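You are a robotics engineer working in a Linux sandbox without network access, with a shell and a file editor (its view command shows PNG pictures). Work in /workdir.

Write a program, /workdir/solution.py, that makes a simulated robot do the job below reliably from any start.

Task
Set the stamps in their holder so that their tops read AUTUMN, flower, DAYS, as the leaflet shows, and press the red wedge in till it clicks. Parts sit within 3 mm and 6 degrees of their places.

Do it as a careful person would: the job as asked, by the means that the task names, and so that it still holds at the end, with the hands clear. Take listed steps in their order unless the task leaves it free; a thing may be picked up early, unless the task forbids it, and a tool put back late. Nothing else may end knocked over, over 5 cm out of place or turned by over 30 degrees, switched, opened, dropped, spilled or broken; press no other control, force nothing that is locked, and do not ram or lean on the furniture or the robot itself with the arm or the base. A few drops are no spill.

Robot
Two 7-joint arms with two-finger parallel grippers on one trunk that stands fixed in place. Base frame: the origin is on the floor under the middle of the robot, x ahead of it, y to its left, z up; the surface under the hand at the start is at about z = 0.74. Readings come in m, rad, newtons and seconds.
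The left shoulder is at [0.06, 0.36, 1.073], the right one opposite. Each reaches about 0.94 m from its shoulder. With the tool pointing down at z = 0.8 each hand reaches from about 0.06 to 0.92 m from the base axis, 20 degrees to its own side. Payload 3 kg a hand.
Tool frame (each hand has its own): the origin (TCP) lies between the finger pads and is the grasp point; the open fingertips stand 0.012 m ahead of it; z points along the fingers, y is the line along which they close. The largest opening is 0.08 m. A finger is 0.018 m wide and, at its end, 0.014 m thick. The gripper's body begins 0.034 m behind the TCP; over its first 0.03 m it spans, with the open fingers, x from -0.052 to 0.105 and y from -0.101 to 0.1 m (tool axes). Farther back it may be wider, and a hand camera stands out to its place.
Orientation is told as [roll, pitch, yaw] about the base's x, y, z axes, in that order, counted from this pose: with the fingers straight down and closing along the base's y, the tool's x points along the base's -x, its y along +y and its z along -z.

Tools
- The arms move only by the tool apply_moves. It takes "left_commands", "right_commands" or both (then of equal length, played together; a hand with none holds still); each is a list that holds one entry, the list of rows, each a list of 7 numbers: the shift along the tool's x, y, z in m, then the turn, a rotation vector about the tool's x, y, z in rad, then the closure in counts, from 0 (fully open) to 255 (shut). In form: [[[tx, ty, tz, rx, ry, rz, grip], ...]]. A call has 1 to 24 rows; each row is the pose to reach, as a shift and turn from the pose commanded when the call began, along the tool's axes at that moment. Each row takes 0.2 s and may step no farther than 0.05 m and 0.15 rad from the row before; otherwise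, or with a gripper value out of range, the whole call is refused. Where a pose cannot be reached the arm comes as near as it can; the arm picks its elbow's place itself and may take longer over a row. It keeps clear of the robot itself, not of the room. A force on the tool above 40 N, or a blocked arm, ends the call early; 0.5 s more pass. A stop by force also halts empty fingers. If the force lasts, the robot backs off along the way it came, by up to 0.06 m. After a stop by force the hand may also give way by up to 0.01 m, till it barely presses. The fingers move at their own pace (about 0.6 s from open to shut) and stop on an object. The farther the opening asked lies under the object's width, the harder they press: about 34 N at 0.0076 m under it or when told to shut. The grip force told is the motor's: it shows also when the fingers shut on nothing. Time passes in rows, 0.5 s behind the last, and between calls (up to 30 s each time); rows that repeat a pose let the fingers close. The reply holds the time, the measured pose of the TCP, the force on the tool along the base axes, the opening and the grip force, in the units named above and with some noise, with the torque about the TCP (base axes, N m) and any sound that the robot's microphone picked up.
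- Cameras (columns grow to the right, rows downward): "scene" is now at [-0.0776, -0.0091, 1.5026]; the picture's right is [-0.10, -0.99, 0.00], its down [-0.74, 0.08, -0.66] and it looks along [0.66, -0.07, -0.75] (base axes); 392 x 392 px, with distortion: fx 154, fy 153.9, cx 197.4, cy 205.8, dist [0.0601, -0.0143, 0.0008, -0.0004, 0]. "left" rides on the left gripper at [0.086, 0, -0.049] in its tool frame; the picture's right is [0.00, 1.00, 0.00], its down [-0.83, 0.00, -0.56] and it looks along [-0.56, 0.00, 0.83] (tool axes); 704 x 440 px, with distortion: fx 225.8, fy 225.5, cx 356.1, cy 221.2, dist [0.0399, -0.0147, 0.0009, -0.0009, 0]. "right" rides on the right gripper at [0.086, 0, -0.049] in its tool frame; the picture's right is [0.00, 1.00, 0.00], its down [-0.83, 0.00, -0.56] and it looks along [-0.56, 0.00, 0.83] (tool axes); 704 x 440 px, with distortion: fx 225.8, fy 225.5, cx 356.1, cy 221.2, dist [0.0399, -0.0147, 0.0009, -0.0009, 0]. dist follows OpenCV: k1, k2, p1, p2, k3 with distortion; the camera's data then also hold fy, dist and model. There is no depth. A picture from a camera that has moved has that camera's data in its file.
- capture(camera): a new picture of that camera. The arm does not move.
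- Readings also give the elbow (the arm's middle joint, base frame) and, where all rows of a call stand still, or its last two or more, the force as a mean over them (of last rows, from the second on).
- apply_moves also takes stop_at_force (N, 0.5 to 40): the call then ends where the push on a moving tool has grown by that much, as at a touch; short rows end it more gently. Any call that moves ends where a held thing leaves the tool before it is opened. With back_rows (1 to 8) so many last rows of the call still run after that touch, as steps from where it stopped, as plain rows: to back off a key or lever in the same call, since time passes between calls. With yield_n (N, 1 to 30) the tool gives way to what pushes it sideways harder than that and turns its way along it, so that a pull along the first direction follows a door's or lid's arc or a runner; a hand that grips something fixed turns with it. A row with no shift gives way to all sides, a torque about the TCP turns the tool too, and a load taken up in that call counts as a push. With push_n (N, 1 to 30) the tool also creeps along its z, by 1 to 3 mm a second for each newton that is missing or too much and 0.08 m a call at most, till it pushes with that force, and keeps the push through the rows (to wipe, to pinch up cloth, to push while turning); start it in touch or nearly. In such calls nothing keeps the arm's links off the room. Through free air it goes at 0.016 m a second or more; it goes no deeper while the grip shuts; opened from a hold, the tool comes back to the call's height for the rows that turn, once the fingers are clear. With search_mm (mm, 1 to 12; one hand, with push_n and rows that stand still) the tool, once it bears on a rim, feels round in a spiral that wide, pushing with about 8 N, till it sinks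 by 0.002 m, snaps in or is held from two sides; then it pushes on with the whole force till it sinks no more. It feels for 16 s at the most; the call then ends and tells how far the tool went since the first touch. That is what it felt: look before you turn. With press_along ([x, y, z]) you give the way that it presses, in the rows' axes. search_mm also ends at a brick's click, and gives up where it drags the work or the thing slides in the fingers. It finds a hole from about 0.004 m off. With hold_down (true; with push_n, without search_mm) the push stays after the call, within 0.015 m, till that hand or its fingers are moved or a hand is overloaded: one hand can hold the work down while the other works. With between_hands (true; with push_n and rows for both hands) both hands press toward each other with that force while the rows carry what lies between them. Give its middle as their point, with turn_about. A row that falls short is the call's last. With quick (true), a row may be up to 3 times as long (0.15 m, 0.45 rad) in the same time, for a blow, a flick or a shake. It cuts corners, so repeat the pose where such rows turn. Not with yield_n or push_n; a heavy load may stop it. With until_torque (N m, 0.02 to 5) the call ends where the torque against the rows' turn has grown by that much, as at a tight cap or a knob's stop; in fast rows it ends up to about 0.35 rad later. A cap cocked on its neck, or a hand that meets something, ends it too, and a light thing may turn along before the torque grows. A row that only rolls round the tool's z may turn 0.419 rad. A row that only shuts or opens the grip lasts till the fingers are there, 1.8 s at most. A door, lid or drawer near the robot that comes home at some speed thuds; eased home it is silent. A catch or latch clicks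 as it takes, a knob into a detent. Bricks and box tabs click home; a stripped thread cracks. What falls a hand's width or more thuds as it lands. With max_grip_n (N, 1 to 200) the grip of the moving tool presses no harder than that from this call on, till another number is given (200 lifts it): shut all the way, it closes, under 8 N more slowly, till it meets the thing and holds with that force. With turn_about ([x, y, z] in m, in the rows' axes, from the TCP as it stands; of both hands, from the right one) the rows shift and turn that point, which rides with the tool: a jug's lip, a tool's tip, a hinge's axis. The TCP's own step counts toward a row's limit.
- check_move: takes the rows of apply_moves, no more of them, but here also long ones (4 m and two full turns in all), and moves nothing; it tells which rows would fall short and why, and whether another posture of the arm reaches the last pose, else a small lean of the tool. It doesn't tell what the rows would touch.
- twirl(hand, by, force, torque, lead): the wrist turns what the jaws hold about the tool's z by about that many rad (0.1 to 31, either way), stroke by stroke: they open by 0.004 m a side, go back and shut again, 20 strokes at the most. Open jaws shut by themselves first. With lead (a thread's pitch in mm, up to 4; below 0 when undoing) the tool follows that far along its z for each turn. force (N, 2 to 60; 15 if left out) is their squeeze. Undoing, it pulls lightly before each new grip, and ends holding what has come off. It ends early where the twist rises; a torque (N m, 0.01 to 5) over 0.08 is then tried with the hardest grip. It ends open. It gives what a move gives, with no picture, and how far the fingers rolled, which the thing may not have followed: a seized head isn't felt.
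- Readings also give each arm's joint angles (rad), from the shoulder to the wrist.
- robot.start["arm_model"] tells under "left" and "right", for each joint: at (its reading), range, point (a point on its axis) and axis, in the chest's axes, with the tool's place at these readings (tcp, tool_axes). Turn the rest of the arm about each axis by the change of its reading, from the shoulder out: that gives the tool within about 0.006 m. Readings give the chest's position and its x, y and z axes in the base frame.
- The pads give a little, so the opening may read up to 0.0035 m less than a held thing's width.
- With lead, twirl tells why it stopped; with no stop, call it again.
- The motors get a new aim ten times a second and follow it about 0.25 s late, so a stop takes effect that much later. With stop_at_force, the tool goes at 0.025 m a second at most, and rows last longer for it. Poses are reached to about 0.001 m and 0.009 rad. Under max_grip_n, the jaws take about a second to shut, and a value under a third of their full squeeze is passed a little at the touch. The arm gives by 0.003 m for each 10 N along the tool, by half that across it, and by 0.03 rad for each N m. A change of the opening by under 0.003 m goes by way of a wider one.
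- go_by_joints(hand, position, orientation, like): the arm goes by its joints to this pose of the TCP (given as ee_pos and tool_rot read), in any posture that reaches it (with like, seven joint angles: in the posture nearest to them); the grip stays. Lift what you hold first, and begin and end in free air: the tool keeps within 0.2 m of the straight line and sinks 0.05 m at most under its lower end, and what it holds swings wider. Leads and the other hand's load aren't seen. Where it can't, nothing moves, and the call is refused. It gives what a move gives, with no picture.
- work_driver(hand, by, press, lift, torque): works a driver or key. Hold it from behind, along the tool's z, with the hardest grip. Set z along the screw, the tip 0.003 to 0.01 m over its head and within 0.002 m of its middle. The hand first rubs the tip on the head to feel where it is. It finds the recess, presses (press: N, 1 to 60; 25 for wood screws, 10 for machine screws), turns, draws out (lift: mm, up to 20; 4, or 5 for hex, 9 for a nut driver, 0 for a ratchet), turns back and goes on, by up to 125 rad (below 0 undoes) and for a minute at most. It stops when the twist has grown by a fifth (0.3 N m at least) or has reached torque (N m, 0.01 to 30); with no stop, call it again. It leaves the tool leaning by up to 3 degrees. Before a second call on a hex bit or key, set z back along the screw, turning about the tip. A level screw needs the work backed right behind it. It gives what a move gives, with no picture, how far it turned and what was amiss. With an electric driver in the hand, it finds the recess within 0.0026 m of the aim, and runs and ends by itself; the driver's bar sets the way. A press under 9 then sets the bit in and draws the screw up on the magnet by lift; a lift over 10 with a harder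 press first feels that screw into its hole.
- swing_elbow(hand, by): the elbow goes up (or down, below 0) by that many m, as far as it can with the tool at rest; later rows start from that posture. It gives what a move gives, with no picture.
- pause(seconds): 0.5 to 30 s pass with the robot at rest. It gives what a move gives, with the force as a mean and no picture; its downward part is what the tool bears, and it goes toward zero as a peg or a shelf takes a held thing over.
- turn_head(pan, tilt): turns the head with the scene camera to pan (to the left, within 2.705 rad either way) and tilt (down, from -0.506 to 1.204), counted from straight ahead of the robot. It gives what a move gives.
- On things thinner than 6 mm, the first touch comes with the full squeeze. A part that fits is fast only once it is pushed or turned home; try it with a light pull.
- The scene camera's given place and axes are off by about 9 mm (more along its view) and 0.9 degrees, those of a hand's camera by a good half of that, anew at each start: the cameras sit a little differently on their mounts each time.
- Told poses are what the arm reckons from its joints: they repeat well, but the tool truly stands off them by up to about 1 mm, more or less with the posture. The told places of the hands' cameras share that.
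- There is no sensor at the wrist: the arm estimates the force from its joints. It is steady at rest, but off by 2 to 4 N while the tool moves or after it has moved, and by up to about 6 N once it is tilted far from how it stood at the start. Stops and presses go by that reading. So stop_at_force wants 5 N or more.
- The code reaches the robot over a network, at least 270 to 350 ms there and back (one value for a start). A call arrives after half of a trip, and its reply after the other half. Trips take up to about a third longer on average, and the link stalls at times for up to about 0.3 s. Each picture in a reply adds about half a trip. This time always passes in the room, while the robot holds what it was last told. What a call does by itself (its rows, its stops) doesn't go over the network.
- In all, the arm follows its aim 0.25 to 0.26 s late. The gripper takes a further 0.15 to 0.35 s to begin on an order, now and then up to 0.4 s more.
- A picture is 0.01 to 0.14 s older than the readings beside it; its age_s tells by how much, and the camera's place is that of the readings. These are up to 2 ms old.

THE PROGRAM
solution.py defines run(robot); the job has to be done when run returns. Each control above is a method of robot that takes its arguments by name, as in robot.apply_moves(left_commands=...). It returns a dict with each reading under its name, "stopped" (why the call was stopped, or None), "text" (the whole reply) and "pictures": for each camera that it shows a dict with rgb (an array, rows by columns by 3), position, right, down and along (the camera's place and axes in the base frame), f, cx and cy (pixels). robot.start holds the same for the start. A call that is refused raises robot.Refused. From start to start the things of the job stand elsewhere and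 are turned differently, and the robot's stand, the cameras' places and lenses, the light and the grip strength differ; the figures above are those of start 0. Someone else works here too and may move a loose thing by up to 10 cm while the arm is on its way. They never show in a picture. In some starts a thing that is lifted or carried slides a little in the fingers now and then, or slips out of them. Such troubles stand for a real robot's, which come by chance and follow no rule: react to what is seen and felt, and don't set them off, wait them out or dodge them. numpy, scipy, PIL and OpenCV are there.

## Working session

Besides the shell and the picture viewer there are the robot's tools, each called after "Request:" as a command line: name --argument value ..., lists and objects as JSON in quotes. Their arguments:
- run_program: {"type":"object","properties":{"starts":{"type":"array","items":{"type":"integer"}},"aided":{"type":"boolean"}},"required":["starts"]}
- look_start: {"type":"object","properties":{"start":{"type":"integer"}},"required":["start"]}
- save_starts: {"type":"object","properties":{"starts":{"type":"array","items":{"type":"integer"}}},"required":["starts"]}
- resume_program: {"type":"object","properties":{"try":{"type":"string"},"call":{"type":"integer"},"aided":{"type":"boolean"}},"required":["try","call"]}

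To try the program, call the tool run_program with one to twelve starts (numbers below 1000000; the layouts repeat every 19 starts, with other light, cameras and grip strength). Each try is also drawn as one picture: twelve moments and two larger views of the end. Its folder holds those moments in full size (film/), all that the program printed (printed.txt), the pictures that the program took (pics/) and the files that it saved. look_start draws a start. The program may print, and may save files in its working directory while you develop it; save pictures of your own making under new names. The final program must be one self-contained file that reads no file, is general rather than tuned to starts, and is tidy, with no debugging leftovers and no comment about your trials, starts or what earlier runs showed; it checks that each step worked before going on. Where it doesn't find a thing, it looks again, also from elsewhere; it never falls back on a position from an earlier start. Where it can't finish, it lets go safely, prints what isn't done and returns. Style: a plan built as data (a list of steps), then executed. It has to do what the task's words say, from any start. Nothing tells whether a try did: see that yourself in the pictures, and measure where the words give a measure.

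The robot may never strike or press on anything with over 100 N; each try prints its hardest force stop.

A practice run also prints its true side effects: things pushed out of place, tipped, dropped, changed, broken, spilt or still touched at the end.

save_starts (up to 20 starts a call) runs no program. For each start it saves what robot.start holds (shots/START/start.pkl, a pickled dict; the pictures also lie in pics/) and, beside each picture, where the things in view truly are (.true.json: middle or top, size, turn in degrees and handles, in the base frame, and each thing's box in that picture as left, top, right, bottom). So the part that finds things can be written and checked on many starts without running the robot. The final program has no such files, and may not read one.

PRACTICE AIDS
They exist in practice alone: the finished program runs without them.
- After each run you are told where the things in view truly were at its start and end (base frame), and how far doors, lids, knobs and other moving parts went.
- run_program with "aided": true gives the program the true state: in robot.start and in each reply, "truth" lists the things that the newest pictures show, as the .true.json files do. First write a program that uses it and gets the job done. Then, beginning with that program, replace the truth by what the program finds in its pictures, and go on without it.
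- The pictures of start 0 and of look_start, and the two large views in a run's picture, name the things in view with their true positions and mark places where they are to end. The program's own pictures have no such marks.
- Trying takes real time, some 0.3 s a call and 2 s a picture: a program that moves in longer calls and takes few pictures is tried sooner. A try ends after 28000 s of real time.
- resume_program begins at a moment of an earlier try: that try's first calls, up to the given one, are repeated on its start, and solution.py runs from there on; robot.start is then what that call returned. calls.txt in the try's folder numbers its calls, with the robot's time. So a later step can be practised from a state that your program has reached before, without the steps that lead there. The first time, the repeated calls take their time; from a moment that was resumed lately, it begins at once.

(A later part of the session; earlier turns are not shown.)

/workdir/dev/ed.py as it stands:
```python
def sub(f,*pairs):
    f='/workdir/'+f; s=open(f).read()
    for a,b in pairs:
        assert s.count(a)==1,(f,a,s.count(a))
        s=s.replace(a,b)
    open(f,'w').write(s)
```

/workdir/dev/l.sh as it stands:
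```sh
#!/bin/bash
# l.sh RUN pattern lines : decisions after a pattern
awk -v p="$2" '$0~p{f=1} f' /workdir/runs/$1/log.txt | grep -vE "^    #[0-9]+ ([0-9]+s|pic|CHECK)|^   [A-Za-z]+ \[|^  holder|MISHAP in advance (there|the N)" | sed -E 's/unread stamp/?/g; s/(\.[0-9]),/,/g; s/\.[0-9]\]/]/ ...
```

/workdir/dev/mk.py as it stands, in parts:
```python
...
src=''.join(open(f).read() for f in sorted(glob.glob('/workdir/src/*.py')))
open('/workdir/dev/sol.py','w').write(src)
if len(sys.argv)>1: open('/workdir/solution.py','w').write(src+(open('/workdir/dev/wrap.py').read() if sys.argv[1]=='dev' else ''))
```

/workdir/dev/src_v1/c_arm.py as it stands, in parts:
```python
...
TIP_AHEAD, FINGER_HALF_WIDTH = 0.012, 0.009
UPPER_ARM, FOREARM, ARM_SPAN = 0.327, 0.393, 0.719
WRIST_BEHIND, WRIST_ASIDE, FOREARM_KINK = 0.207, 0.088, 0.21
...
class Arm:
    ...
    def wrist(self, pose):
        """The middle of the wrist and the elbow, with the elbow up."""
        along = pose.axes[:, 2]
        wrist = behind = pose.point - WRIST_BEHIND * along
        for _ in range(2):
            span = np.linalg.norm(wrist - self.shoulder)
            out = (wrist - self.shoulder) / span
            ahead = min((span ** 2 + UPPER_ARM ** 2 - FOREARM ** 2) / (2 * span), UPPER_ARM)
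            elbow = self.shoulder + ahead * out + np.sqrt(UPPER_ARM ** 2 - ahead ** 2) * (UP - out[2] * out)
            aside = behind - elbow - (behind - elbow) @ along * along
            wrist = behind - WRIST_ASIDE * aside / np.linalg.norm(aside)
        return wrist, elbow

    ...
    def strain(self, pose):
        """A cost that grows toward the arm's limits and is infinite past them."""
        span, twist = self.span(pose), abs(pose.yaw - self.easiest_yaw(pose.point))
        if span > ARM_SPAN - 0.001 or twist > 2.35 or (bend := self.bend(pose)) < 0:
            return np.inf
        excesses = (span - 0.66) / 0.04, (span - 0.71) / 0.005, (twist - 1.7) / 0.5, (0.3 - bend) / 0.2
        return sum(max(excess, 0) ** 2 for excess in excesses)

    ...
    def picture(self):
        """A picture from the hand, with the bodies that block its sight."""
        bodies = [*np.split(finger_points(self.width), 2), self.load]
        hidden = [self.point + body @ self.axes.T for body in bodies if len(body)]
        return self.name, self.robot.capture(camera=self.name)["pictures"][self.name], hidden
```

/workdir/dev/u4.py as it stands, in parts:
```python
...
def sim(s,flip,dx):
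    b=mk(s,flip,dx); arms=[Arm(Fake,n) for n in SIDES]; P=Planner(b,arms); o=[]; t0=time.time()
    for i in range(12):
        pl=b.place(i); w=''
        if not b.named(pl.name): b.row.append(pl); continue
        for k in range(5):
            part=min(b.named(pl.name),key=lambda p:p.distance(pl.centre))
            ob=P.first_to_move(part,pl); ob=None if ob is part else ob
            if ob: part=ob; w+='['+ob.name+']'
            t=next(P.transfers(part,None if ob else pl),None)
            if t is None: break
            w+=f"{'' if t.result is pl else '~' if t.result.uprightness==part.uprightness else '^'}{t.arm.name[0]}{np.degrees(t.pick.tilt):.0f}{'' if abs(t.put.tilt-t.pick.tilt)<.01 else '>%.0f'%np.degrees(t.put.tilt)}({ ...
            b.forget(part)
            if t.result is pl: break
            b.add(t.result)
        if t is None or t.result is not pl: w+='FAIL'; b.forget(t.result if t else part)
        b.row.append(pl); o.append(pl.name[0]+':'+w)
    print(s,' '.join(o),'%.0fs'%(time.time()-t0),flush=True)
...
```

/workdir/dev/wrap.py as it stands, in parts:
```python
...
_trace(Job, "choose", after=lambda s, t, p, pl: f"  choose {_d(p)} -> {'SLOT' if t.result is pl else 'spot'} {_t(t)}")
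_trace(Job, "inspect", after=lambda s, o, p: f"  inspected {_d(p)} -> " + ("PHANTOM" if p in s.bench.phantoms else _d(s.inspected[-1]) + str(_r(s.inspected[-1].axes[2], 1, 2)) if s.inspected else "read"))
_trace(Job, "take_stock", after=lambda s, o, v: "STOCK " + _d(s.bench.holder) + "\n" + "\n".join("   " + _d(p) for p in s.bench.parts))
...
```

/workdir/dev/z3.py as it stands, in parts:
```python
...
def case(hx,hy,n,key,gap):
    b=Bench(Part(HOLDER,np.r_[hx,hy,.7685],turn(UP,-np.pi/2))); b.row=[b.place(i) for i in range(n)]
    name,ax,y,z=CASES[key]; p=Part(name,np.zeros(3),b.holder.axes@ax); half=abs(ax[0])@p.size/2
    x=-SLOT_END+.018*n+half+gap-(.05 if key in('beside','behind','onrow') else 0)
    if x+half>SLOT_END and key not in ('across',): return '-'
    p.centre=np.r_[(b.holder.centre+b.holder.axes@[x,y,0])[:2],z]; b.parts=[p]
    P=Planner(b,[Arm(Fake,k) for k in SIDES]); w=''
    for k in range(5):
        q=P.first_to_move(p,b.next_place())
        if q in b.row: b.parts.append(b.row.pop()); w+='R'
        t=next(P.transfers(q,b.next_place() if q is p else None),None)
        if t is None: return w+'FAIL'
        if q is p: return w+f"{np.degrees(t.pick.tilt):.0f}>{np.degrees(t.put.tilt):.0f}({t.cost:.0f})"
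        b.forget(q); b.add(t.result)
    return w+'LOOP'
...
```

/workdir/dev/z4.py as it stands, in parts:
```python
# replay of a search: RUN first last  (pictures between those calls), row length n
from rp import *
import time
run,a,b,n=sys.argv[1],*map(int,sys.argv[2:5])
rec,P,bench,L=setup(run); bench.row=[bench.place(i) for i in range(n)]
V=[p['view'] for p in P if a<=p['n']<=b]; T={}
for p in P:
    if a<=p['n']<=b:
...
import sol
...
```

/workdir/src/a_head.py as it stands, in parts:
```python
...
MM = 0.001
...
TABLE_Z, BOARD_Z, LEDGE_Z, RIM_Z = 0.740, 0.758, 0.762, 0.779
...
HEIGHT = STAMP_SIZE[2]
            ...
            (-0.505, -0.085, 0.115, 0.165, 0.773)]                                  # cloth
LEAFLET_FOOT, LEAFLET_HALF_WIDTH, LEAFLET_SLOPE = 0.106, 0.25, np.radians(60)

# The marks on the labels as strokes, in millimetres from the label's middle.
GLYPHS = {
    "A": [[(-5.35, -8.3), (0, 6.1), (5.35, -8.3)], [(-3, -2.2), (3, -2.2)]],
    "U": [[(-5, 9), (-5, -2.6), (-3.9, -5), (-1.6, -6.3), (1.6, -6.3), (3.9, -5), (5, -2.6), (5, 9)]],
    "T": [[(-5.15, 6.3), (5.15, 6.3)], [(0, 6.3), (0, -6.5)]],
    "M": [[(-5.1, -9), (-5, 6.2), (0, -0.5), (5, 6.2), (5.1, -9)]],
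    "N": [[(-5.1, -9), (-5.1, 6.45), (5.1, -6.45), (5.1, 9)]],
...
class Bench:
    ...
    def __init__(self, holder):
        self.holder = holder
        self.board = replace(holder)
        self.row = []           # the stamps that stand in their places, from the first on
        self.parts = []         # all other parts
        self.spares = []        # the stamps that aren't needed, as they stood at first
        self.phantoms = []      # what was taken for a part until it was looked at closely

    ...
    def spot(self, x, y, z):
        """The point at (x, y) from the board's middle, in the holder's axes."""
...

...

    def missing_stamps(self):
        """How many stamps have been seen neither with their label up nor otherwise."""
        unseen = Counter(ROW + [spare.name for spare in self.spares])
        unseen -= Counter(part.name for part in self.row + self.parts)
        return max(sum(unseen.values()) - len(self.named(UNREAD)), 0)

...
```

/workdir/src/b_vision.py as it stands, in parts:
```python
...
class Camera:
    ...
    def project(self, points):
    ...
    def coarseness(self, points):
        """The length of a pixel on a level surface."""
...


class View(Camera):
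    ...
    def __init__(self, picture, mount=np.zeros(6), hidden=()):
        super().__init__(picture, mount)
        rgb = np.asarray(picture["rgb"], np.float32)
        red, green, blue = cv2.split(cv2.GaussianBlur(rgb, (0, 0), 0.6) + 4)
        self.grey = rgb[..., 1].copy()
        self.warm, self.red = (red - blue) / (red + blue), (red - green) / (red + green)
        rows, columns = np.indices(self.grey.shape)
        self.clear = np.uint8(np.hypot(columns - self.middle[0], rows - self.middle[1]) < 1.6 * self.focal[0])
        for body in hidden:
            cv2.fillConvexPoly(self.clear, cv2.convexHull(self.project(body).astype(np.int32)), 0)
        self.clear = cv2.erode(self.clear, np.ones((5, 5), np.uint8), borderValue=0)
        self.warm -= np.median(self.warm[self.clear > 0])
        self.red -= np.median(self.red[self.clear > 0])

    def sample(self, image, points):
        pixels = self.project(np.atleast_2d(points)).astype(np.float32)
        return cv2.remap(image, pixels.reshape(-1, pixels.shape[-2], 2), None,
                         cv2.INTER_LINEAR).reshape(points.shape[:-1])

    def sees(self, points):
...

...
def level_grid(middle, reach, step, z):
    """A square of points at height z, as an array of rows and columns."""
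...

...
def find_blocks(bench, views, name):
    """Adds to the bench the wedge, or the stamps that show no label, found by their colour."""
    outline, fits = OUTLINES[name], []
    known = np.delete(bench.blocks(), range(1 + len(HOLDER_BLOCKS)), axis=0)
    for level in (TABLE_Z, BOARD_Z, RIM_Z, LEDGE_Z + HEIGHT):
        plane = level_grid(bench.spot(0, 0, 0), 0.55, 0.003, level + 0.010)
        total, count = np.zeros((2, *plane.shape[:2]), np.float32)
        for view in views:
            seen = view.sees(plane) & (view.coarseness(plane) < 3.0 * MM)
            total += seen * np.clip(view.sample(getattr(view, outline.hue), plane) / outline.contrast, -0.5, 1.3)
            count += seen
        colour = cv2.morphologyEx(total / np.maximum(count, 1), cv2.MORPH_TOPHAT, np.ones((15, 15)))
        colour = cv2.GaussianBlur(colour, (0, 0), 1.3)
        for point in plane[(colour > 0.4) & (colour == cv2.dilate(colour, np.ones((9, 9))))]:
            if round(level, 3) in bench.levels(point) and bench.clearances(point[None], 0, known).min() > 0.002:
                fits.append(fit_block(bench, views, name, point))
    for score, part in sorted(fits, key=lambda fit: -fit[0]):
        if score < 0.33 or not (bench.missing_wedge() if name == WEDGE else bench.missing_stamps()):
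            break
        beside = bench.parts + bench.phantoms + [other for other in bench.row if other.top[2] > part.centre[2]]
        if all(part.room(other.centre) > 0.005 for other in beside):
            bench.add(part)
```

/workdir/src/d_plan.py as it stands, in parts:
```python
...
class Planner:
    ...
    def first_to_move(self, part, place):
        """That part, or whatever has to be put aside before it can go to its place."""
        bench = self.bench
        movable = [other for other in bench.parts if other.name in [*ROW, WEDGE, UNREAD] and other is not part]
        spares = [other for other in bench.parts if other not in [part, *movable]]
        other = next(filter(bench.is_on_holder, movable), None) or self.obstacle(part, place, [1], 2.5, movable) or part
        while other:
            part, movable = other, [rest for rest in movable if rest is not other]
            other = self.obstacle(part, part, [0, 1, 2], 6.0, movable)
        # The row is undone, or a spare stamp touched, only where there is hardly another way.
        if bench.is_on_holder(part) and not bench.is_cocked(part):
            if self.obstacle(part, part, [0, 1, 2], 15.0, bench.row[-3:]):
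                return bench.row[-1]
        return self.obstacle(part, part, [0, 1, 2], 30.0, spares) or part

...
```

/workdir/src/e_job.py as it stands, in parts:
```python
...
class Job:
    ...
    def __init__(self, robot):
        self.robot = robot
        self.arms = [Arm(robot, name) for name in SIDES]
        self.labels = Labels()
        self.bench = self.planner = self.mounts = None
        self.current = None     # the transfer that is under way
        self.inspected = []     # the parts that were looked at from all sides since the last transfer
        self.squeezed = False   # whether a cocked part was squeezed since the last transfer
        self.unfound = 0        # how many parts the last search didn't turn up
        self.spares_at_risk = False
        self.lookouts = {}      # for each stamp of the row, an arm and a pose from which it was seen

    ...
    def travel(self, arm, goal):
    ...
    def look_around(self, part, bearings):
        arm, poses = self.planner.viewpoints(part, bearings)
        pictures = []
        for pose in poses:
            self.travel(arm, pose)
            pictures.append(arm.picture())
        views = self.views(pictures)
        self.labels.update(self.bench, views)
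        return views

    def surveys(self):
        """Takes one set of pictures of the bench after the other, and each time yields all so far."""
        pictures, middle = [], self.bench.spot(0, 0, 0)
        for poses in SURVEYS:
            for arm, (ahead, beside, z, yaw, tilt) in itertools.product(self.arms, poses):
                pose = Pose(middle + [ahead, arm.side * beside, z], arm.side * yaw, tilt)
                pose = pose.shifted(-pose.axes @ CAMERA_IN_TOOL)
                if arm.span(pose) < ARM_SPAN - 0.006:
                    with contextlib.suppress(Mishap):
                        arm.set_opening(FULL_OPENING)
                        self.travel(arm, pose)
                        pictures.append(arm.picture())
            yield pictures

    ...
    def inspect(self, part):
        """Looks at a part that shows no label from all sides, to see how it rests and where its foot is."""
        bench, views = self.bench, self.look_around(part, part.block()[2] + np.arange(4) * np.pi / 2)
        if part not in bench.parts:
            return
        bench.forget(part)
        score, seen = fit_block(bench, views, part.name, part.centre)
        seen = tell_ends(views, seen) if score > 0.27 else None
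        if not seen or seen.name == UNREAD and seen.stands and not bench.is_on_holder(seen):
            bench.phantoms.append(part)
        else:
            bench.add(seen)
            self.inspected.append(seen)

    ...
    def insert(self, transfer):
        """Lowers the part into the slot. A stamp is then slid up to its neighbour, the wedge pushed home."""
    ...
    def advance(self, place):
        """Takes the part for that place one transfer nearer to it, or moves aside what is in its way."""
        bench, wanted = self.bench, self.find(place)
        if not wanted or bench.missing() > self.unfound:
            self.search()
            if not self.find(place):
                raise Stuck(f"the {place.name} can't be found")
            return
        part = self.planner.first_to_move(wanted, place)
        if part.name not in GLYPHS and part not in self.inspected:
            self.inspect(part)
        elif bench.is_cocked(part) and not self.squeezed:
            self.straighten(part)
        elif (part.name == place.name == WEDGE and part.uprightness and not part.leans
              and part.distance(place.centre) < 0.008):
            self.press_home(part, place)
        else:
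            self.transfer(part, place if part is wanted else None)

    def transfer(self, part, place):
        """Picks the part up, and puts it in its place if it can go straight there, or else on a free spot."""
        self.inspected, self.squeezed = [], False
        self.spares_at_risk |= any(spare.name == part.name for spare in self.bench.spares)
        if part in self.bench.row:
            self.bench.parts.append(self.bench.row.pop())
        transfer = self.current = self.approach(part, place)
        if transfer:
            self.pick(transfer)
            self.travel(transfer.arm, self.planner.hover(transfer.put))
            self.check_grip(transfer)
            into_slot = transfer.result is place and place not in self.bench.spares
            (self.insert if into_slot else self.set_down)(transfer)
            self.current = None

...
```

```bash
cd /workdir && cat > /tmp/e.py <<'E'
import sys; sys.path.insert(0,'/workdir/dev')
from ed import sub
sub('src/b_vision.py',
("""        for body in hidden:
            cv2.fillConvexPoly(self.clear, cv2.convexHull(self.project(body).astype(np.int32)), 0)
        self.clear = cv2.erode(self.clear, np.ones((5, 5), np.uint8), borderValue=0)
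""","""        self.clear = self.clear_of(hidden)
"""),
("""    def sample(self, image, points):
""","""    def clear_of(self, bodies):
        \"\"\"The map of the usable pixels, less those that these convex bodies cover.\"\"\"
        clear = self.clear.copy()
        for body in bodies:
            cv2.fillConvexPoly(clear, cv2.convexHull(self.project(body).astype(np.int32)), 0)
        return cv2.erode(clear, np.ones((5, 5), np.uint8), borderValue=0)

    def sample(self, image, points):
"""),
("""    for level in (TABLE_Z, BOARD_Z, RIM_Z, LEDGE_Z + HEIGHT):
        plane = level_grid(bench.spot(0, 0, 0), 0.55, 0.003, level + 0.010)
        total, count = np.zeros((2, *plane.shape[:2]), np.float32)
        for view in views:
            seen = view.sees(plane) & (view.coarseness(plane) < 3.0 * MM)
""","""    unexplained = [view.clear_of(part.corners for part in bench.row + bench.parts) for view in views]
    for level in (TABLE_Z, BOARD_Z, RIM_Z, LEDGE_Z + HEIGHT):
        plane = level_grid(bench.spot(0, 0, 0), 0.55, 0.003, level + 0.010)
        plane = plane[plane[:, 0, 0] > bench.spot(0, -TABLE_FRONT, 0)[0]]
        total, count = np.zeros((2, *plane.shape[:2]), np.float32)
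        for view, clear in zip(views, unexplained):
            seen = (view.sample(clear, plane) > 0) & (view.coarseness(plane) < 3.0 * MM)
"""))
sub('src/a_head.py',("LEAFLET_FOOT,  LEAFLET","") if 0 else ("np.radians(60)\n","np.radians(60)\nTABLE_FRONT = 0.38                              # how far the table surely goes from the board's middle\n"))
sub('src/c_arm.py',
("ahead = min((span ** 2 + UPPER_ARM ** 2 - FOREARM ** 2) / (2 * span), UPPER_ARM)","ahead = min(max((span ** 2 + UPPER_ARM ** 2 - FOREARM ** 2) / (2 * span), -UPPER_ARM), UPPER_ARM)"),
("        if span > ARM_SPAN - 0.001 or twist","        if not ARM_FOLDED < span < ARM_SPAN - 0.001 or twist"),
("""        excesses = (span - 0.66) / 0.04, (span - 0.71) / 0.005, (twist - 1.7) / 0.5, (0.3 - bend) / 0.2
""","""        excesses = ((0.27 - span) / 0.04, (span - 0.66) / 0.04, (span - 0.71) / 0.005,
                    (twist - 1.7) / 0.5, (0.3 - bend) / 0.2)
"""),
("UPPER_ARM, FOREARM, ARM_SPAN = 0.327, 0.393, 0.719","UPPER_ARM, FOREARM, ARM_FOLDED, ARM_SPAN = 0.327, 0.393, 0.21, 0.719"))
sub('src/e_job.py',
("""            self.travel(arm, pose)
            pictures.append(arm.picture())
        views = self.views(pictures)
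""","""            with contextlib.suppress(Mishap):
                self.travel(arm, pose)
                pictures.append(arm.picture())
        views = self.views(pictures)
"""))
E
python3 /tmp/e.py && python3 dev/mk.py && (python3 dev/z4.py 017_start12 343 368 3 2>&1 | cut -c1-300 > /tmp/a.txt) & cd /workdir; sleep 2; python3 dev/z4.py 014_start91 521 545 5 | cut -c1-300; wait; cat /tmp/a.txt
```

```text
12 views; odd: [('N', [0.71, -0.031, 0.787], 90.0, 42)]
   cand wedge [0.624 0.069 0.768] -> 0.59 [0.621 0.068 0.776] [0. 0. 1.] 3s
   cand wedge [ 0.699 -0.147  0.789] -> 0.11 [ 0.7   -0.14   0.797] [0. 0. 1.] 4s
   cand wedge [ 0.708 -0.027  0.789] -> 0.21 [ 0.706 -0.031  0.785] [-1.  0.  0.] 3s
   cand unrea [ 0.807 -0.351  0.75 ] -> 0.07 [ 0.812 -0.339  0.751] [-0.  1.  0.] 1s
   cand unrea [ 0.921 -0.288  0.75 ] -> 0.23 [ 0.933 -0.291  0.758] [0. 0. 1.] 1s
   cand unrea [ 0.609 -0.054  0.768] -> 0.39 [ 0.61  -0.053  0.776] [0. 0. 1.] 3s
   cand unrea [ 0.639 -0.186  0.768] -> 0.30 [ 0.64  -0.17   0.776] [0. 0. 1.] 3s
   cand unrea [ 0.732 -0.015  0.768] -> 0.57 [ 0.707 -0.032  0.788] [-1.  0.  0.] 3s
   cand unrea [ 0.792 -0.348  0.768] -> 0.07 [ 0.806 -0.34   0.752] [-0.61  0.79 -0.09] 2s
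   cand unrea [ 0.693 -0.099  0.789] -> 0.29 [ 0.702 -0.101  0.778] [-0.42  0.91  0.04] 7s
   cand unrea [ 0.699 -0.147  0.789] -> 0.30 [ 0.689 -0.157  0.781] [-0.81  0.44  0.38] 8s
   cand unrea [ 0.705 -0.027  0.789] -> 0.60 [ 0.707 -0.031  0.787] [-0.04  0.79  0.61] 4s
   cand unrea [0.681 0.009 0.808] -> 0.46 [ 0.692 -0.005  0.798] [-0.47 -0.19  0.86] 4s
[('wedge', [0.621, 0.068, 0.776]), ('unread stamp', [0.707, -0.031, 0.787]), ('unread stamp', [0.692, -0.005, 0.798])] | ['R', 'S', 'O', 'E', 'A', 'Y', 'flower']
12 views; odd: [('U', [0.624, 0.06, 0.767], -157.0, 90)]
   cand wedge [ 0.571 -0.034  0.768] -> 0.54 [ 0.573 -0.036  0.776] [0. 0. 1.] 2s
   cand wedge [0.622 0.044 0.768] -> 0.09 [0.608 0.049 0.764] [-1.  0.  0.] 4s
   cand wedge [0.694 0.005 0.789] -> 0.32 [ 0.697 -0.008  0.784] [-0.39 -0.21  0.89] 4s
   cand wedge [ 0.7   -0.046  0.789] -> 0.11 [ 0.7   -0.051  0.79 ] [-0.  1.  0.] 3s
   cand unrea [0.532 0.248 0.768] -> 0.43 [0.529 0.231 0.776] [0. 0. 1.] 2s
   cand unrea [0.625 0.047 0.768] -> 0.50 [0.624 0.061 0.767] [-1.  0.  0.] 8s
   cand unrea [ 0.637 -0.085  0.768] -> 0.43 [ 0.64  -0.07   0.776] [0. 0. 1.] 3s
   cand unrea [ 0.646 -0.052  0.768] -> 0.26 [ 0.64  -0.064  0.767] [-1.  0.  0.] 2s
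   cand unrea [ 0.709 -0.025  0.768] -> 0.29 [ 0.704 -0.015  0.777] [-0.41  0.13  0.9 ] 12s
   cand unrea [ 0.694 -0.016  0.789] -> 0.29 [0.704 0.001 0.777] [-0.41  0.91 -0.02] 8s
   cand unrea [0.694 0.002 0.789] -> 0.37 [ 0.704 -0.015  0.777] [-0.41  0.14  0.9 ] 6s
   cand unrea [0.694 0.092 0.789] -> 0.19 [0.685 0.086 0.788] [-1.  0.  0.] 5s
   cand unrea [ 0.7   -0.046  0.789] -> 0.26 [ 0.692 -0.054  0.779] [-0.  1.  0.] 5s
[('wedge', [0.573, -0.036, 0.776]), ('unread stamp', [0.624, 0.061, 0.767])] | ['flower', 'A', 'N', 'M', 'E', 'S', 'O', 'R', 'D', 'Y']
```

```bash
cd /workdir && cat > dev/m.sh <<'E'
#!/bin/bash
# m.sh RUN : what was done about parts that landed on the holder
awk '/LANDED/{split($0,a,/[][,]/); on=(a[3]<20&&a[3]>-20); if(on)print} on&&/choose|inspected|STRAIGHTEN|PRESS|MISHAP in (pick|insert|set_down|choose|straighten)|MISHAP in advance [^f]|lost/{print} /seated/{on=0}' /workdir/runs/$1/log.txt | sed -E 's/unread stamp/?/g; s/\.[0-9]([],])/\1/g; s/ cost/ c/; s/inspected.*-> /insp /; s/\[true //; s/ yaw [-0-9.]+//g; s/ w0\.0/ w/' | awk '{k=substr($0,1,14); if($1=="choose"&&k==p){l=$0} else {if(l)print l; l=$0}; p=k} END{print l}' | cut -c1-${2:-170} | head -${3:-40}
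E
chmod +x dev/m.sh; dev/m.sh 017_start13; echo; dev/m.sh 017_start16
```

```text
  LANDED [29, -0, 0] -180.0 90
  choose T [705, 141, 780] up 1 T err [-0, -0, 0] tilt 0] -> spot left pick [705, 140, 796] -90/0 put [489, 138, 792] -60/0 w22 c 2.0
  insp ? [704, 91, 779] up 0 U err [-0, -2, -0] tilt 90][-0.74, -0.67, 0.03]
  choose ? [704, 91, 779] up 0 U err [-0, -2, -0] tilt 90] -> spot left pick [700, 91, 792] 0/10 put [482, -164, 781] -150/58 w36 c 5.1
  choose T [487, 139, 776] up 1 T err [-0, -1, 0] tilt 0] -> SLOT left pick [488, 138, 792] -60/0 put [705, 140, 796] -90/0 w22 c 2.9
  insp ? [488, -161, 767] up 0 U err [-0, -0, -2] tilt 90][-1, 0, 0]
  choose ? [488, -161, 767] up 0 U err [-0, -0, -2] tilt 90] -> spot left pick [488, -161, 777] -59/0 put [569, 109, 777] -60/0 w22 c 0.8
  MISHAP in advance no grip on the ?
  insp ? [487, -161, 769] up 0 U err [-0, -0, 0] tilt 90][-0, 1, 0]
  choose ? [487, -161, 769] up 0 U err [-0, -0, 0] tilt 90] -> spot left pick [487, -161, 777] -148/0 put [489, 139, 777] -90/-0 w36 c 0.7
  insp ? [488, 140, 769] up 0 U err [-1, 0, 0] tilt 90][0, 1, -0]
  choose ? [488, 140, 769] up 0 U err [-1, 0, 0] tilt 90] -> spot right pick [475, 140, 775] 0/-30 put [483, 143, 789] 150/60 w18 c 2.8
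  choose U [490, 139, 776] up 1 U err [0, -0, 0] tilt 0] -> SLOT left pick [490, 138, 792] -121/0 put [705, 121, 796] -90/0 w22 c 2.7

  LANDED [2, 2, 5] -90.0 34
  insp ? [709, 125, 787] up 1 A err [0, -0, 2] tilt 34][-0.05, 0.57, 0.82]
  choose ? [709, 125, 787] up 1 A err [0, -0, 2] tilt 34] -> spot left pick [709, 125, 799] -1/0 put [491, -142, 786] -120/-35 w18 c 0.8
  choose A [486, 116, 776] up 1 A err [2, -0, 0] tilt 0] -> SLOT left pick [487, 116, 792] 0/0 put [706, 127, 796] -90/0 w22 c 2.6
  LANDED [39, 0, -6] 0.0 90
  insp ? [704, 53, 775] up 0 T err [0, 0, 1] tilt 90][-0.68, 0.73, -0.09]
  choose ? [704, 53, 775] up 0 T err [0, 0, 1] tilt 90] -> spot left pick [708, 53, 792] -176/10 put [481, -2, 785] -150/53 w36 c 8.2
  insp ? [491, 4, 767] up 0 T err [1, 1, 0] tilt 90][1, 0, -0]
  choose ? [491, 4, 767] up 0 T err [1, 1, 0] tilt 90] -> spot left pick [496, -7, 775] -66/45 put [501, -32, 789] 30/-45 w22 c 3.1
  choose T [511, -26, 776] up 1 T err [2, 1, 0] tilt 0] -> SLOT left pick [510, -27, 792] -150/0 put [704, 92, 796] -90/0 w22 c 3.6
  choose T [509, -26, 776] up 1 T err [0, 1, 0] tilt 0] -> SLOT left pick [508, -27, 792] -150/0 put [704, 92, 796] -90/0 w22 c 3.3
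  LANDED [-35, -1, 0] -90.0 0
  insp ? [772, 73, 769] up 0 U err [0, 1, 0] tilt 90][0, 1, -0]
  choose ? [772, 73, 769] up 0 U err [0, 1, 0] tilt 90] -> spot left pick [772, 73, 778] 3/-10 put [548, -88, 778] -60/-10 w18 c 0.9
  insp ? [549, -87, 769] up 0 U err [0, 1, 0] tilt 90][-0, 1, 0]
  choose ? [549, -87, 769] up 0 U err [0, 1, 0] tilt 90] -> spot right pick [541, -76, 775] 124/45 put [483, 65, 789] -30/-45 w18 c 3.4
  choose U [487, 61, 776] up 1 U err [-0, 0, 0] tilt 0] -> SLOT left pick [488, 61, 792] 0/0 put [704, 73, 796] -90/0 w22 c 3.5
  choose U [490, 62, 776] up 1 U err [2, 1, 0] tilt 0] -> SLOT left pick [491, 62, 792] 0/0 put [704, 73, 796] -90/0 w22 c 3.1
  LANDED [22, -0, -6] 0.0 90
  choose M [704, 55, 780] up 1 M err [0, 1, 0] tilt 0] -> spot right pick [704, 54, 796] 91/0 put [489, 90, 792] 120/0 w22 c 2.1
  insp ? [703, 15, 777] up 0 N err [-1, -0, 3] tilt 90][-0.67, 0.74, -0]
  choose ? [703, 15, 777] up 0 N err [-1, -0, 3] tilt 90] -> spot right pick [703, 15, 792] 181/23 put [500, -28, 777] 180/-25 w36 c 7.0
  choose M [488, 91, 776] up 1 M err [-0, 0, 0] tilt 0] -> SLOT right pick [489, 91, 792] 120/0 put [705, 55, 796] 90/0 w22 c 3.5
  insp ? [487, -29, 767] up 0 N err [-0, -0, 0] tilt 90][1, 0, -0]
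  choose ? [487, -29, 767] up 0 N err [-0, -0, 0] tilt 90] -> spot left pick [487, -42, 776] -88/35 put [483, -1, 791] 30/-45 w22 c 4.6
  choose N [484, 0, 776] up 1 N err [-0, 0, 0] tilt 0] -> SLOT left pick [483, 0, 792] -151/0 put [704, 37, 796] -90/0 w22 c 2.7
  LANDED [24, -2, 0] 180.0 90
  choose flower [703, 20, 780] up 1 flower err [-0, 1, 0] tilt 0] -> spot right pick [703, 19, 796] 90/0 put [489, 90, 792] 120/0 w22 c 1.8
  insp ? [702, -22, 780] up 0 D err [-0, -0, 0] tilt 90][0.79, 0.61, 0.01]
  choose ? [702, -22, 780] up 0 D err [-0, -0, 0] tilt 90] -> spot right pick [702, -22, 794] 179/-10 put [524, -80, 778] 120/28 w36 c 5.1
  choose flower [489, 91, 776] up 1 flower err [-0, 0, 0] tilt 0] -> SLOT right pick [490, 91, 792] 120/0 put [705, 17, 796] 90/0 w22 c 3.6
  insp ? [527, -87, 767] up 0 D err [-1, -0, 0] tilt 90][1, 0, -0]
  choose ? [527, -87, 767] up 0 D err [-1, -0, 0] tilt 90] -> spot left pick [515, -94, 775] 30/-30 put [480, -242, 789] -150/60 w22 c 5.5
  choose D [488, -237, 776] up 1 D err [2, 0, 0] tilt 0] -> SLOT left pick [489, -236, 792] 31/0 put [704, 0, 796] -90/0 w22 c 4.3
```

```bash
cd /workdir && cat > /tmp/e.py <<'E'
import sys; sys.path.insert(0,'/workdir/dev')
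from ed import sub
sub('src/a_head.py',
("""        self.phantoms = [] ""","""        self.inspected = []     # the parts that were looked at from all sides since the last transfer
        self.phantoms = [] """),
("""    def missing_stamps(self):
""","""    def needs_inspection(self, part):
        return part.name not in GLYPHS and part not in self.inspected

    def missing_stamps(self):
"""))
sub('src/d_plan.py',
("""            part, movable = other, [rest for rest in movable if rest is not other]
""","""            part, movable = other, [rest for rest in movable if rest is not other]
            if bench.needs_inspection(part):
                return part
"""),
("or whatever has to be put aside before","or whatever has to be looked at or put aside before"))
sub('src/e_job.py',
("""        self.inspected = []     # the parts that were looked at from all sides since the last transfer
""",""),
("            self.inspected.append(seen)","            bench.inspected.append(seen)"),
("        if part.name not in GLYPHS and part not in self.inspected:","        if bench.needs_inspection(part):"),
("        self.inspected, self.squeezed = [], False","        self.bench.inspected, self.squeezed = [], False"))
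E
python3 /tmp/e.py; sed -i 's/s\.inspected/s.bench.inspected/g' dev/wrap.py; sed -i 's/^            ob=P.first_to_move/            b.inspected=list(b.parts); ob=P.first_to_move/' dev/u4.py;  sed -i 's/^        q=P.first_to_move/        b.inspected=list(b.parts); q=P.first_to_move/' dev/z3.py
sed -i 's/_KINDS = .*/_KINDS = {0: "rowend", 1: "rowend", 3: "row", 4: "spare", 6: "rowend", 8: "rowend", 10: "rowend", 11: "rowend"}/' dev/drops.py
python3 dev/mk.py dev; cat dev/drops.py >> solution.py; python3 dev/u4.py 0 0 5 11
```

```text
5 A:~r10(1)~r0(1)l-20(7) U:~r0(1)l-23(9) T:r-20(9) U:[flower]~r-26(3)r-20(8) M:~l0(1)r-10(7) N:r-10(6) f:r0(5) D:r0(4) A:r0(4) Y:~r0(1)r0(4) S:r0(4) w:r-20(5) 2s
11 A:~l0(1)l0(3) U:l0(7) T:[N]~l-10(1)~l0(1)l0(3) U:~l0(1)l0(3) M:l0(3) N:l0(3) f:~r0(1)l0(3) D:~l0(1)l0(3) A:~l0(1)l0(4) Y:r-10(6) S:l0(6) w:r0(2) 3s
```

Request:
run_program --starts '[3,18,1,7]' --aided true

```text
start 3: the program ran to its end; ended at 2229 s after 1144 calls; force stops 0; side effects: none; picture: runs/018_start3/film.png
truly, at the start (base frame, m): letter a stamp middle [0.574, 0.178, 0.776], turned 38.0 degrees; letter a stamp middle [0.69, -0.006, 0.776], turned -52.0 degrees; letter d stamp middle [0.854, 0.014, 0.776], turned 86.0 degrees; letter m stamp middle [0.513, 0.048, 0.751], turned -80.0 degrees; letter n stamp middle [0.669, -0.06, 0.776], turned 43.0 degrees; letter s stamp middle [0.782, -0.257, 0.776], turned -178.0 degrees; letter t stamp middle [0.61, -0.208, 0.776], turned -154.0 degrees; letter u stamp middle [0.591, -0.106, 0.776], turned 80.0 degrees; letter u stamp middle [0.751, -0.373, 0.749], turned 145.0 degrees; letter y stamp middle [0.537, -0.019, 0.758], turned 90.0 degrees; flower stamp middle [0.723, 0.045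, 0.776], turned -69.0 degrees; locking wedge middle [0.766, -0.306, 0.776], turned -148.0 degrees; letter o stamp middle [0.63, 0.18, 0.776], turned -104.0 degrees; letter e stamp middle [0.685, 0.29, 0.776], turned -98.0 degrees; letter r stamp middle [0.74, -0.12, 0.776], turned -81.0 degrees; stamp project board middle [0.73, 0.03, 0.755], turned -90.0 degrees
truly, at the end (base frame, m): letter a stamp middle [0.806, 0.128, 0.78], turned -90.0 degrees; letter a stamp middle [0.806, -0.017, 0.78], turned -91.0 degrees; letter d stamp middle [0.805, 0.002, 0.78], turned -90.0 degrees; letter m stamp middle [0.806, 0.056, 0.78], turned -90.0 degrees; letter n stamp middle [0.805, 0.038, 0.78], turned 90.0 degrees; letter s stamp middle [0.806, -0.054, 0.78], turned -90.0 degrees; letter t stamp middle [0.806, 0.092, 0.78], turned -90.0 degrees; letter u stamp middle [0.805, 0.11, 0.78], turned -90.0 degrees; letter u stamp middle [0.805, 0.074, 0.78], turned -90.0 degrees; letter y stamp middle [0.806, -0.035, 0.78], turned -90.0 degrees; flower stamp middle [0.805, 0.02, 0.78], turned -90.0 degrees; locking wedge middle [0.806, -0.07, 0.783], turned -90.0 degrees
Trying again: forced drop rowend
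Trying again: forced drop rowend
Trying again: stopped in row 19 (left hand): the held thing left the tool; the commanded pose is now the measured one
Trying again: forced drop row
Trying again: forced drop rowend
Trying again: forced drop rowend
Trying again: forced drop rowend
Trying again: forced drop rowend
The stamps are set and the wedge has clicked.

start 18: the program ran to its end; ended at 3166 s after 1529 calls; force stops 0; side effects: none; picture: runs/018_start18/film.png
truly, at the start (base frame, m): letter a stamp middle [0.809, 0.286, 0.776], turned -15.0 degrees; letter a stamp middle [0.856, 0.05, 0.776], turned -17.0 degrees; letter d stamp middle [0.65, -0.057, 0.776], turned -178.0 degrees; letter m stamp middle [0.684, -0.035, 0.776], turned -159.0 degrees; letter n stamp middle [0.688, 0.325, 0.776], turned -89.0 degrees; letter s stamp middle [0.605, 0.06, 0.776], turned 43.0 degrees; letter t stamp middle [0.594, -0.007, 0.776], turned 159.0 degrees; letter u stamp middle [0.765, -0.206, 0.776], turned 81.0 degrees; letter u stamp middle [0.672, 0.055, 0.776], turned 46.0 degrees; letter y stamp middle [0.608, -0.059, 0.776], turned -2.0 degrees; flower stamp middle [0.688, -0.382, 0.749], turned 134.0 degrees; locking wedge middle [0.786, -0.277, 0.776], turned -38.0 degrees; letter e stamp middle [0.685, 0.29, 0.776], turned -98.0 degrees; letter o stamp middle [0.63, 0.18, 0.776], turned -104.0 degrees; letter r stamp middle [0.74, -0.12, 0.776], turned -81.0 degrees; stamp project board middle [0.73, 0.03, 0.755], turned -90.0 degrees
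truly, at the end (base frame, m): letter a stamp middle [0.806, -0.016, 0.78], turned -90.0 degrees; letter a stamp middle [0.806, 0.128, 0.78], turned -90.0 degrees; letter d stamp middle [0.806, 0.002, 0.78], turned -90.0 degrees; letter m stamp middle [0.806, 0.056, 0.78], turned -90.0 degrees; letter n stamp middle [0.805, 0.038, 0.78], turned -90.0 degrees; letter s stamp middle [0.806, -0.052, 0.78], turned -90.0 degrees; letter t stamp middle [0.806, 0.092, 0.78], turned -90.0 degrees; letter u stamp middle [0.806, 0.11, 0.78], turned -90.0 degrees; letter u stamp middle [0.806, 0.074, 0.78], turned -90.0 degrees; letter y stamp middle [0.806, -0.034, 0.78], turned -90.0 degrees; flower stamp middle [0.806, 0.02, 0.78], turned 90.0 degrees; locking wedge middle [0.864, -0.048, 0.764], turned 25.0 degrees
Trying again: forced drop rowend
Trying again: forced drop rowend
Trying again: no grip on the unread stamp
Trying again: no grip on the unread stamp
Trying again: there is no safe way to move the unread stamp
Trying again: no grip on the unread stamp
Trying again: forced drop row
Trying again: forced drop rowend
Trying again: forced drop rowend
Trying again: forced drop rowend
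Trying again: forced drop rowend
Trying again: there is no safe way to move the wedge
Trying again: there is no safe way to move the wedge
Trying again: there is no safe way to move the wedge
Trying again: there is no safe way to move the wedge
Trying again: there is no safe way to move the wedge
Trying again: there is no safe way to move the wedge
Trying again: there is no safe way to move the wedge
Trying again: there is no safe way to move the wedge
Trying again: there is no safe way to move the wedge
Trying again: there is no safe way to move the wedge
Trying again: there is no safe way to move the wedge
Trying again: there is no safe way to move the wedge
Stopped: the wedge won't go to its place. Not done: press the wedge in till it clicks; see that the spare stamps stand as before; take the hands clear.

start 1: the program ran to its end; ended at 2001 s after 1061 calls; force stops 0; side effects: none; picture: runs/018_start1/film.png
truly, at the start (base frame, m): letter a stamp middle [0.557, 0.215, 0.776], turned 126.0 degrees; letter a stamp middle [0.814, -0.061, 0.776], turned -74.0 degrees; letter d stamp middle [0.671, 0.064, 0.776], turned -177.0 degrees; letter m stamp middle [0.644, -0.031, 0.776], turned -147.0 degrees; letter n stamp middle [0.696, -0.078, 0.776], turned -42.0 degrees; letter s stamp middle [0.823, 0.007, 0.776], turned 144.0 degrees; letter t stamp middle [0.794, -0.299, 0.776], turned 117.0 degrees; letter u stamp middle [0.653, -0.248, 0.776], turned 28.0 degrees; letter u stamp middle [0.533, -0.252, 0.776], turned 26.0 degrees; letter y stamp middle [0.555, -0.081, 0.776], turned -9.0 degrees; flower stamp middle [0.676, -0.357, 0.776], turned 115.0 degrees; locking wedge middle [0.586, 0.012, 0.776], turned 68.0 degrees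; letter o stamp middle [0.58, 0.13, 0.776], turned -104.0 degrees; letter e stamp middle [0.635, 0.24, 0.776], turned -98.0 degrees; stamp project board middle [0.68, -0.02, 0.755], turned -90.0 degrees; stamp holder middle [0.755, -0.02, 0.768], turned -90.0 degrees
truly, at the end (base frame, m): letter a stamp middle [0.755, -0.067, 0.78], turned -90.0 degrees; letter a stamp middle [0.755, 0.078, 0.78], turned -90.0 degrees; letter d stamp middle [0.756, -0.048, 0.78], turned -90.0 degrees; letter m stamp middle [0.755, 0.006, 0.78], turned -90.0 degrees; letter n stamp middle [0.756, -0.012, 0.78], turned -90.0 degrees; letter s stamp middle [0.755, -0.104, 0.78], turned -90.0 degrees; letter t stamp middle [0.755, 0.042, 0.78], turned -90.0 degrees; letter u stamp middle [0.755, 0.024, 0.78], turned -90.0 degrees; letter u stamp middle [0.755, 0.06, 0.78], turned -90.0 degrees; letter y stamp middle [0.755, -0.086, 0.78], turned -90.0 degrees; flower stamp middle [0.755, -0.03, 0.78], turned -90.0 degrees; locking wedge middle [0.756, -0.12, 0.783], turned 89.0 degrees; cloth middle [0.674, 0.483, 0.746], its own corners [[0.536, 0.586, 0.743], [0.535, 0.378, 0.745], [0.825, 0.403, 0.741], [0.811, 0.542, 0.741]], 59% lying open; letter e stamp middle [0.635, 0.24, 0.776], turned -98.0 degrees
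Trying again: forced drop rowend
Trying again: forced drop rowend
Trying again: forced drop row
Trying again: forced drop rowend
Trying again: forced drop rowend
Trying again: no grip on the unread stamp
Trying again: no grip on the unread stamp
Trying again: forced drop rowend
Trying again: forced drop rowend
The stamps are set and the wedge has clicked.

start 7: the program ran to its end; ended at 1412 s after 658 calls; force stops 0; side effects: none; picture: runs/018_start7/film.png
truly, at the start (base frame, m): letter a stamp middle [0.714, 0.4, 0.776], turned 130.0 degrees; letter a stamp middle [0.473, 0.121, 0.749], turned 35.0 degrees; letter d stamp middle [0.736, 0.258, 0.776], turned 145.0 degrees; letter m stamp middle [0.797, 0.076, 0.776], turned -177.0 degrees; letter n stamp middle [0.597, 0.379, 0.776], turned 43.0 degrees; letter s stamp middle [0.684, 0.162, 0.776], turned 97.0 degrees; letter t stamp middle [0.486, -0.026, 0.758], turned -135.0 degrees; letter u stamp middle [0.567, 0.168, 0.776], turned 99.0 degrees; letter u stamp middle [0.609, 0.107, 0.776], turned 145.0 degrees; letter y stamp middle [0.653, 0.064, 0.776], turned 61.0 degrees; flower stamp middle [0.603, 0.153, 0.776], turned -170.0 degrees; locking wedge middle [0.557, -0.292, 0.746], turned -88.0 degrees; letter e stamp middle [0.635, 0.34, 0.776], turned -98.0 degrees; letter o stamp middle [0.58, 0.23, 0.776], turned -104.0 degrees; letter r stamp middle [0.69, -0.07, 0.776], turned -81.0 degrees; cloth middle [0.674, 0.583, 0.746], its own corners [[0.536, 0.685, 0.743], [0.535, 0.478, 0.745], [0.825, 0.503, 0.741], [0.812, 0.641, 0.741]], 59% lying open
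truly, at the end (base frame, m): letter a stamp middle [0.754, 0.178, 0.78], turned -90.0 degrees; letter a stamp middle [0.541, -0.222, 0.776], turned -90.0 degrees; letter d stamp middle [0.736, 0.258, 0.776], turned 145.0 degrees; letter m stamp middle [0.539, 0.018, 0.776], turned 180.0 degrees; letter n stamp middle [0.597, 0.379, 0.776], turned 43.0 degrees; letter s stamp middle [0.684, 0.162, 0.776], turned 97.0 degrees; letter t stamp middle [0.538, 0.107, 0.776], turned -120.0 degrees; letter u stamp middle [0.754, 0.16, 0.78], turned -90.0 degrees; letter u stamp middle [0.754, 0.137, 0.78], turned -91.0 degrees; letter y stamp middle [0.653, 0.064, 0.776], turned 61.0 degrees; flower stamp middle [0.603, 0.153, 0.776], turned -170.0 degrees; locking wedge middle [0.557, -0.292, 0.746], turned -88.0 degrees; letter e stamp middle [0.635, 0.34, 0.776], turned -98.0 degrees; letter o stamp middle [0.58, 0.23, 0.776], turned -104.0 degrees; cloth middle [0.674, 0.583, 0.746], its own corners [[0.536, 0.685, 0.743], [0.535, 0.478, 0.745], [0.825, 0.503, 0.741], [0.812, 0.641, 0.741]], 59% lying open
Trying again: forced drop rowend
Trying again: forced drop rowend
Trying again: forced drop row
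Trying again: no grip on the unread stamp
Stopped: the U can't be found. Not done: set stamp 4, U; set stamp 5, M; set stamp 6, N; set stamp 7, flower; set stamp 8, D; set stamp 9, A; set stamp 10, Y; set stamp 11, S; check the row; press the wedge in till it clicks; see that the spare stamps stand as before; take the hands clear.
```

```bash
cd /workdir; ls runs | tail -4; dev/l.sh 018_start7 "FORCED DROP row U" 40 210 | grep -v "^STOCK"; echo; grep -h LANDED runs/018_start*/log.txt | sed 's/  LANDED//' | tr '\n' ';'
```

```text
018_start1
018_start18
018_start3
018_start7
  FORCED DROP row U [752, 144, 780]
  LANDED [-36, 1, 0] -90.0 0
  MISHAP in advance forced drop row
A 3 U t=672
   ? [470, 121, 749] yaw 155 up 0 [true A err [-2, 0, 0] yaw 35.0 tilt 90]
   ? [761, 145, 816] yaw 75 up 1 [true U err [-0, 0, 0] yaw -95.0 tilt 0]
A 3 U t=733
  inspected ? [761, 145, 816] yaw 75 up 1 [true U err [-0, 0, 0] yaw -95.0 tilt 0] -> ? [762, 141, 816] yaw -6 up 1 [true U err [0, -3, 0] yaw -95.0 tilt 0][0, 0, 1]
A 3 U t=783
  choose ? [762, 141, 816] yaw -6 up 1 [true U err [0, -3, 0] yaw -95.0 tilt 0] -> spot left pick [762, 141, 832] -96/0 put [538, 47, 792] -90/0 w0.018 c 0.2
  choose ? [762, 141, 816] yaw -6 up 1 [true U err [0, -3, 0] yaw -95.0 tilt 0] -> spot left pick [762, 141, 832] -96/0 put [538, 47, 792] -90/0 w0.018 c 0.1
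  MISHAP in advance no grip on the ?
A 3 U t=803
  inspected ? [762, 141, 816] yaw -6 up 1 [true U err [7, -18, 36] yaw -90.0 tilt 0] -> ? [754, 155, 793] yaw -96 up 1 [true U err [-0, -4, 13] yaw -90.0 tilt 0][-0.16, 0.04, 0.99]
A 3 U t=815
  choose T [753, 115, 780] yaw -93 up 1 [true T err [-1, -0, 0] yaw -93.0 tilt 0] -> spot left pick [753, 114, 796] -93/0 put [537, 107, 792] -120/0 w0.022 c 1.8
  choose T [753, 115, 780] yaw -93 up 1 [true T err [-1, 0, 0] yaw -93.0 tilt 0] -> spot left pick [753, 114, 796] -93/0 put [537, 107, 792] -120/0 w0.022 c 1.6
A 3 U t=843
  inspected ? [754, 155, 793] yaw -96 up 1 [true U err [0, -4, 13] yaw -90.0 tilt 0] -> PHANTOM
A 3 U t=854
   ? [470, 121, 749] yaw 156 up 0 [true A err [-2, 0, 0] yaw 35.0 tilt 90]
   ? [781, 122, 779] yaw 177 up 1 [true U err [-2, -5, 10] yaw -8.0 tilt 90]
A 3 U t=901
  inspected ? [781, 122, 779] yaw 177 up 1 [true U err [-2, -5, 10] yaw -8.0 tilt 90] -> ? [781, 128, 769] yaw 169 up 0 [true U err [-2, 0, 0] yaw -8.0 tilt 90][-0, 1, 0]
A 3 U t=951
  choose M [796, 75, 776] yaw -176 up 1 [true M err [-1, -0, 0] yaw -176.0 tilt 0] -> spot left pick [793, 75, 792] -176/10 put [535, 17, 792] -180/10 w0.022 c 1.6
  choose M [796, 75, 776] yaw -177 up 1 [true M err [-0, -0, 0] yaw -176.0 tilt 0] -> spot left pick [793, 75, 792] -177/10 put [535, 17, 792] -180/10 w0.022 c 1.6
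A 3 U t=979
  inspected ? [781, 128, 769] yaw 169 up 0 [true U err [-2, 0, 0] yaw -8.0 tilt 90] -> ? [781, 128, 769] yaw 173 up 0 [true U err [-2, 0, 0] yaw -8.0 tilt 90][-0, 1, 0]
A 3 U t=991
  choose ? [781, 128, 769] yaw 173 up 0 [true U err [-2, 0, 0] yaw -8.0 tilt 90] -> spot left pick [789, 127, 777] -7/0 put [546, -136, 777] -30/0 w0.036 c 4.0
  choose ? [781, 128, 769] yaw 173 up 0 [true U err [-2, 0, 0] yaw -8.0 tilt 90] -> spot left pick [789, 127, 777] -7/0 put [546, -136, 777] -30/0 w0.036 c 4.0
A 3 U t=1021
  inspected ? [470, 121, 749] yaw 156 up 0 [true A err [-2, 0, 0] yaw 35.0 tilt 90] -> ? [472, 118, 749] yaw 157 up 0 [true A err [-0, -2, 0] yaw 35.0 tilt 90][-1, 0, 0]
A 3 U t=1040
  choose ? [472, 118, 749] yaw 157 up 0 [true A err [-0, -2, 0] yaw 35.0 tilt 90] -> spot right pick [460, 124, 757] 157/45 put [540, -231, 789] 90/-45 w0.022 c 2.9
  choose ? [472, 118, 749] yaw 157 up 0 [true A err [-0, -2, 0] yaw 35.0 tilt 90] -> spot right pick [460, 124, 757] 157/45 put [540, -231, 789] 90/-45 w0.022 c 2.9
A 3 U t=1071

 [12.6, -1.0, 0.0] -90.0 0; [26.5, -71.7, -11.0] -54.0 90; [-35.4, 0.1, 0.0] -90.0 0; [32.6, -0.5, 0.0] 0.0 90; [23.6, -0.9, -6.0] -152.0 90; [3.6, 0.4, 0.0] -89.0 0; [20.2, 32.3, -14.0] -172.0 90; [4.1, -5.2, 7.0] -90.0 24; [30.1, 6.3, 5.0] -180.0 51; [-35.9, -1.3, 0.0] -90.0 0; [51.3, -43.3, -11.0] -8.0 90; [16.8, 69.3, -13.0] 138.0 90; [17.3, -45.7, -11.0] 8.0 90; [-20.6, 59.5, -19.0] 25.0 90; [32.1, -34.0, -13.0] -92.0 90; [-50.0, -51.9, -13.0] -135.0 90; [-37.8, 0.4, 0.0] -90.0 0; [7.2, -1.9, 7.0] -91.0 15; [21.2, 2.7, 0.0] 0.0 90; [14.0, -69.5, -11.0] -57.0 90; [1.5, -96.0, -14.0] -89.0 90; [-23.2, -41.1, -13.0] 110.0 90; [33.5, 39.6, -13.0] -71.0 90; [-36.8, 1.3, 0.0] -90.0 0;
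```

```bash
cd /workdir && for r in 1 18; do grep -B7 "MISHAP in pick" runs/018_start$r/log.txt | grep -E "choose|#[0-9]+ [0-9]+s" | sed -E 's/unread stamp/?/g; s/(\.[0-9]),/,/g; s/\.[0-9]\]/]/g' | cut -c1-200 | grep -E "choose| F |n1 " ; echo; done
```

```text
(no output)
```

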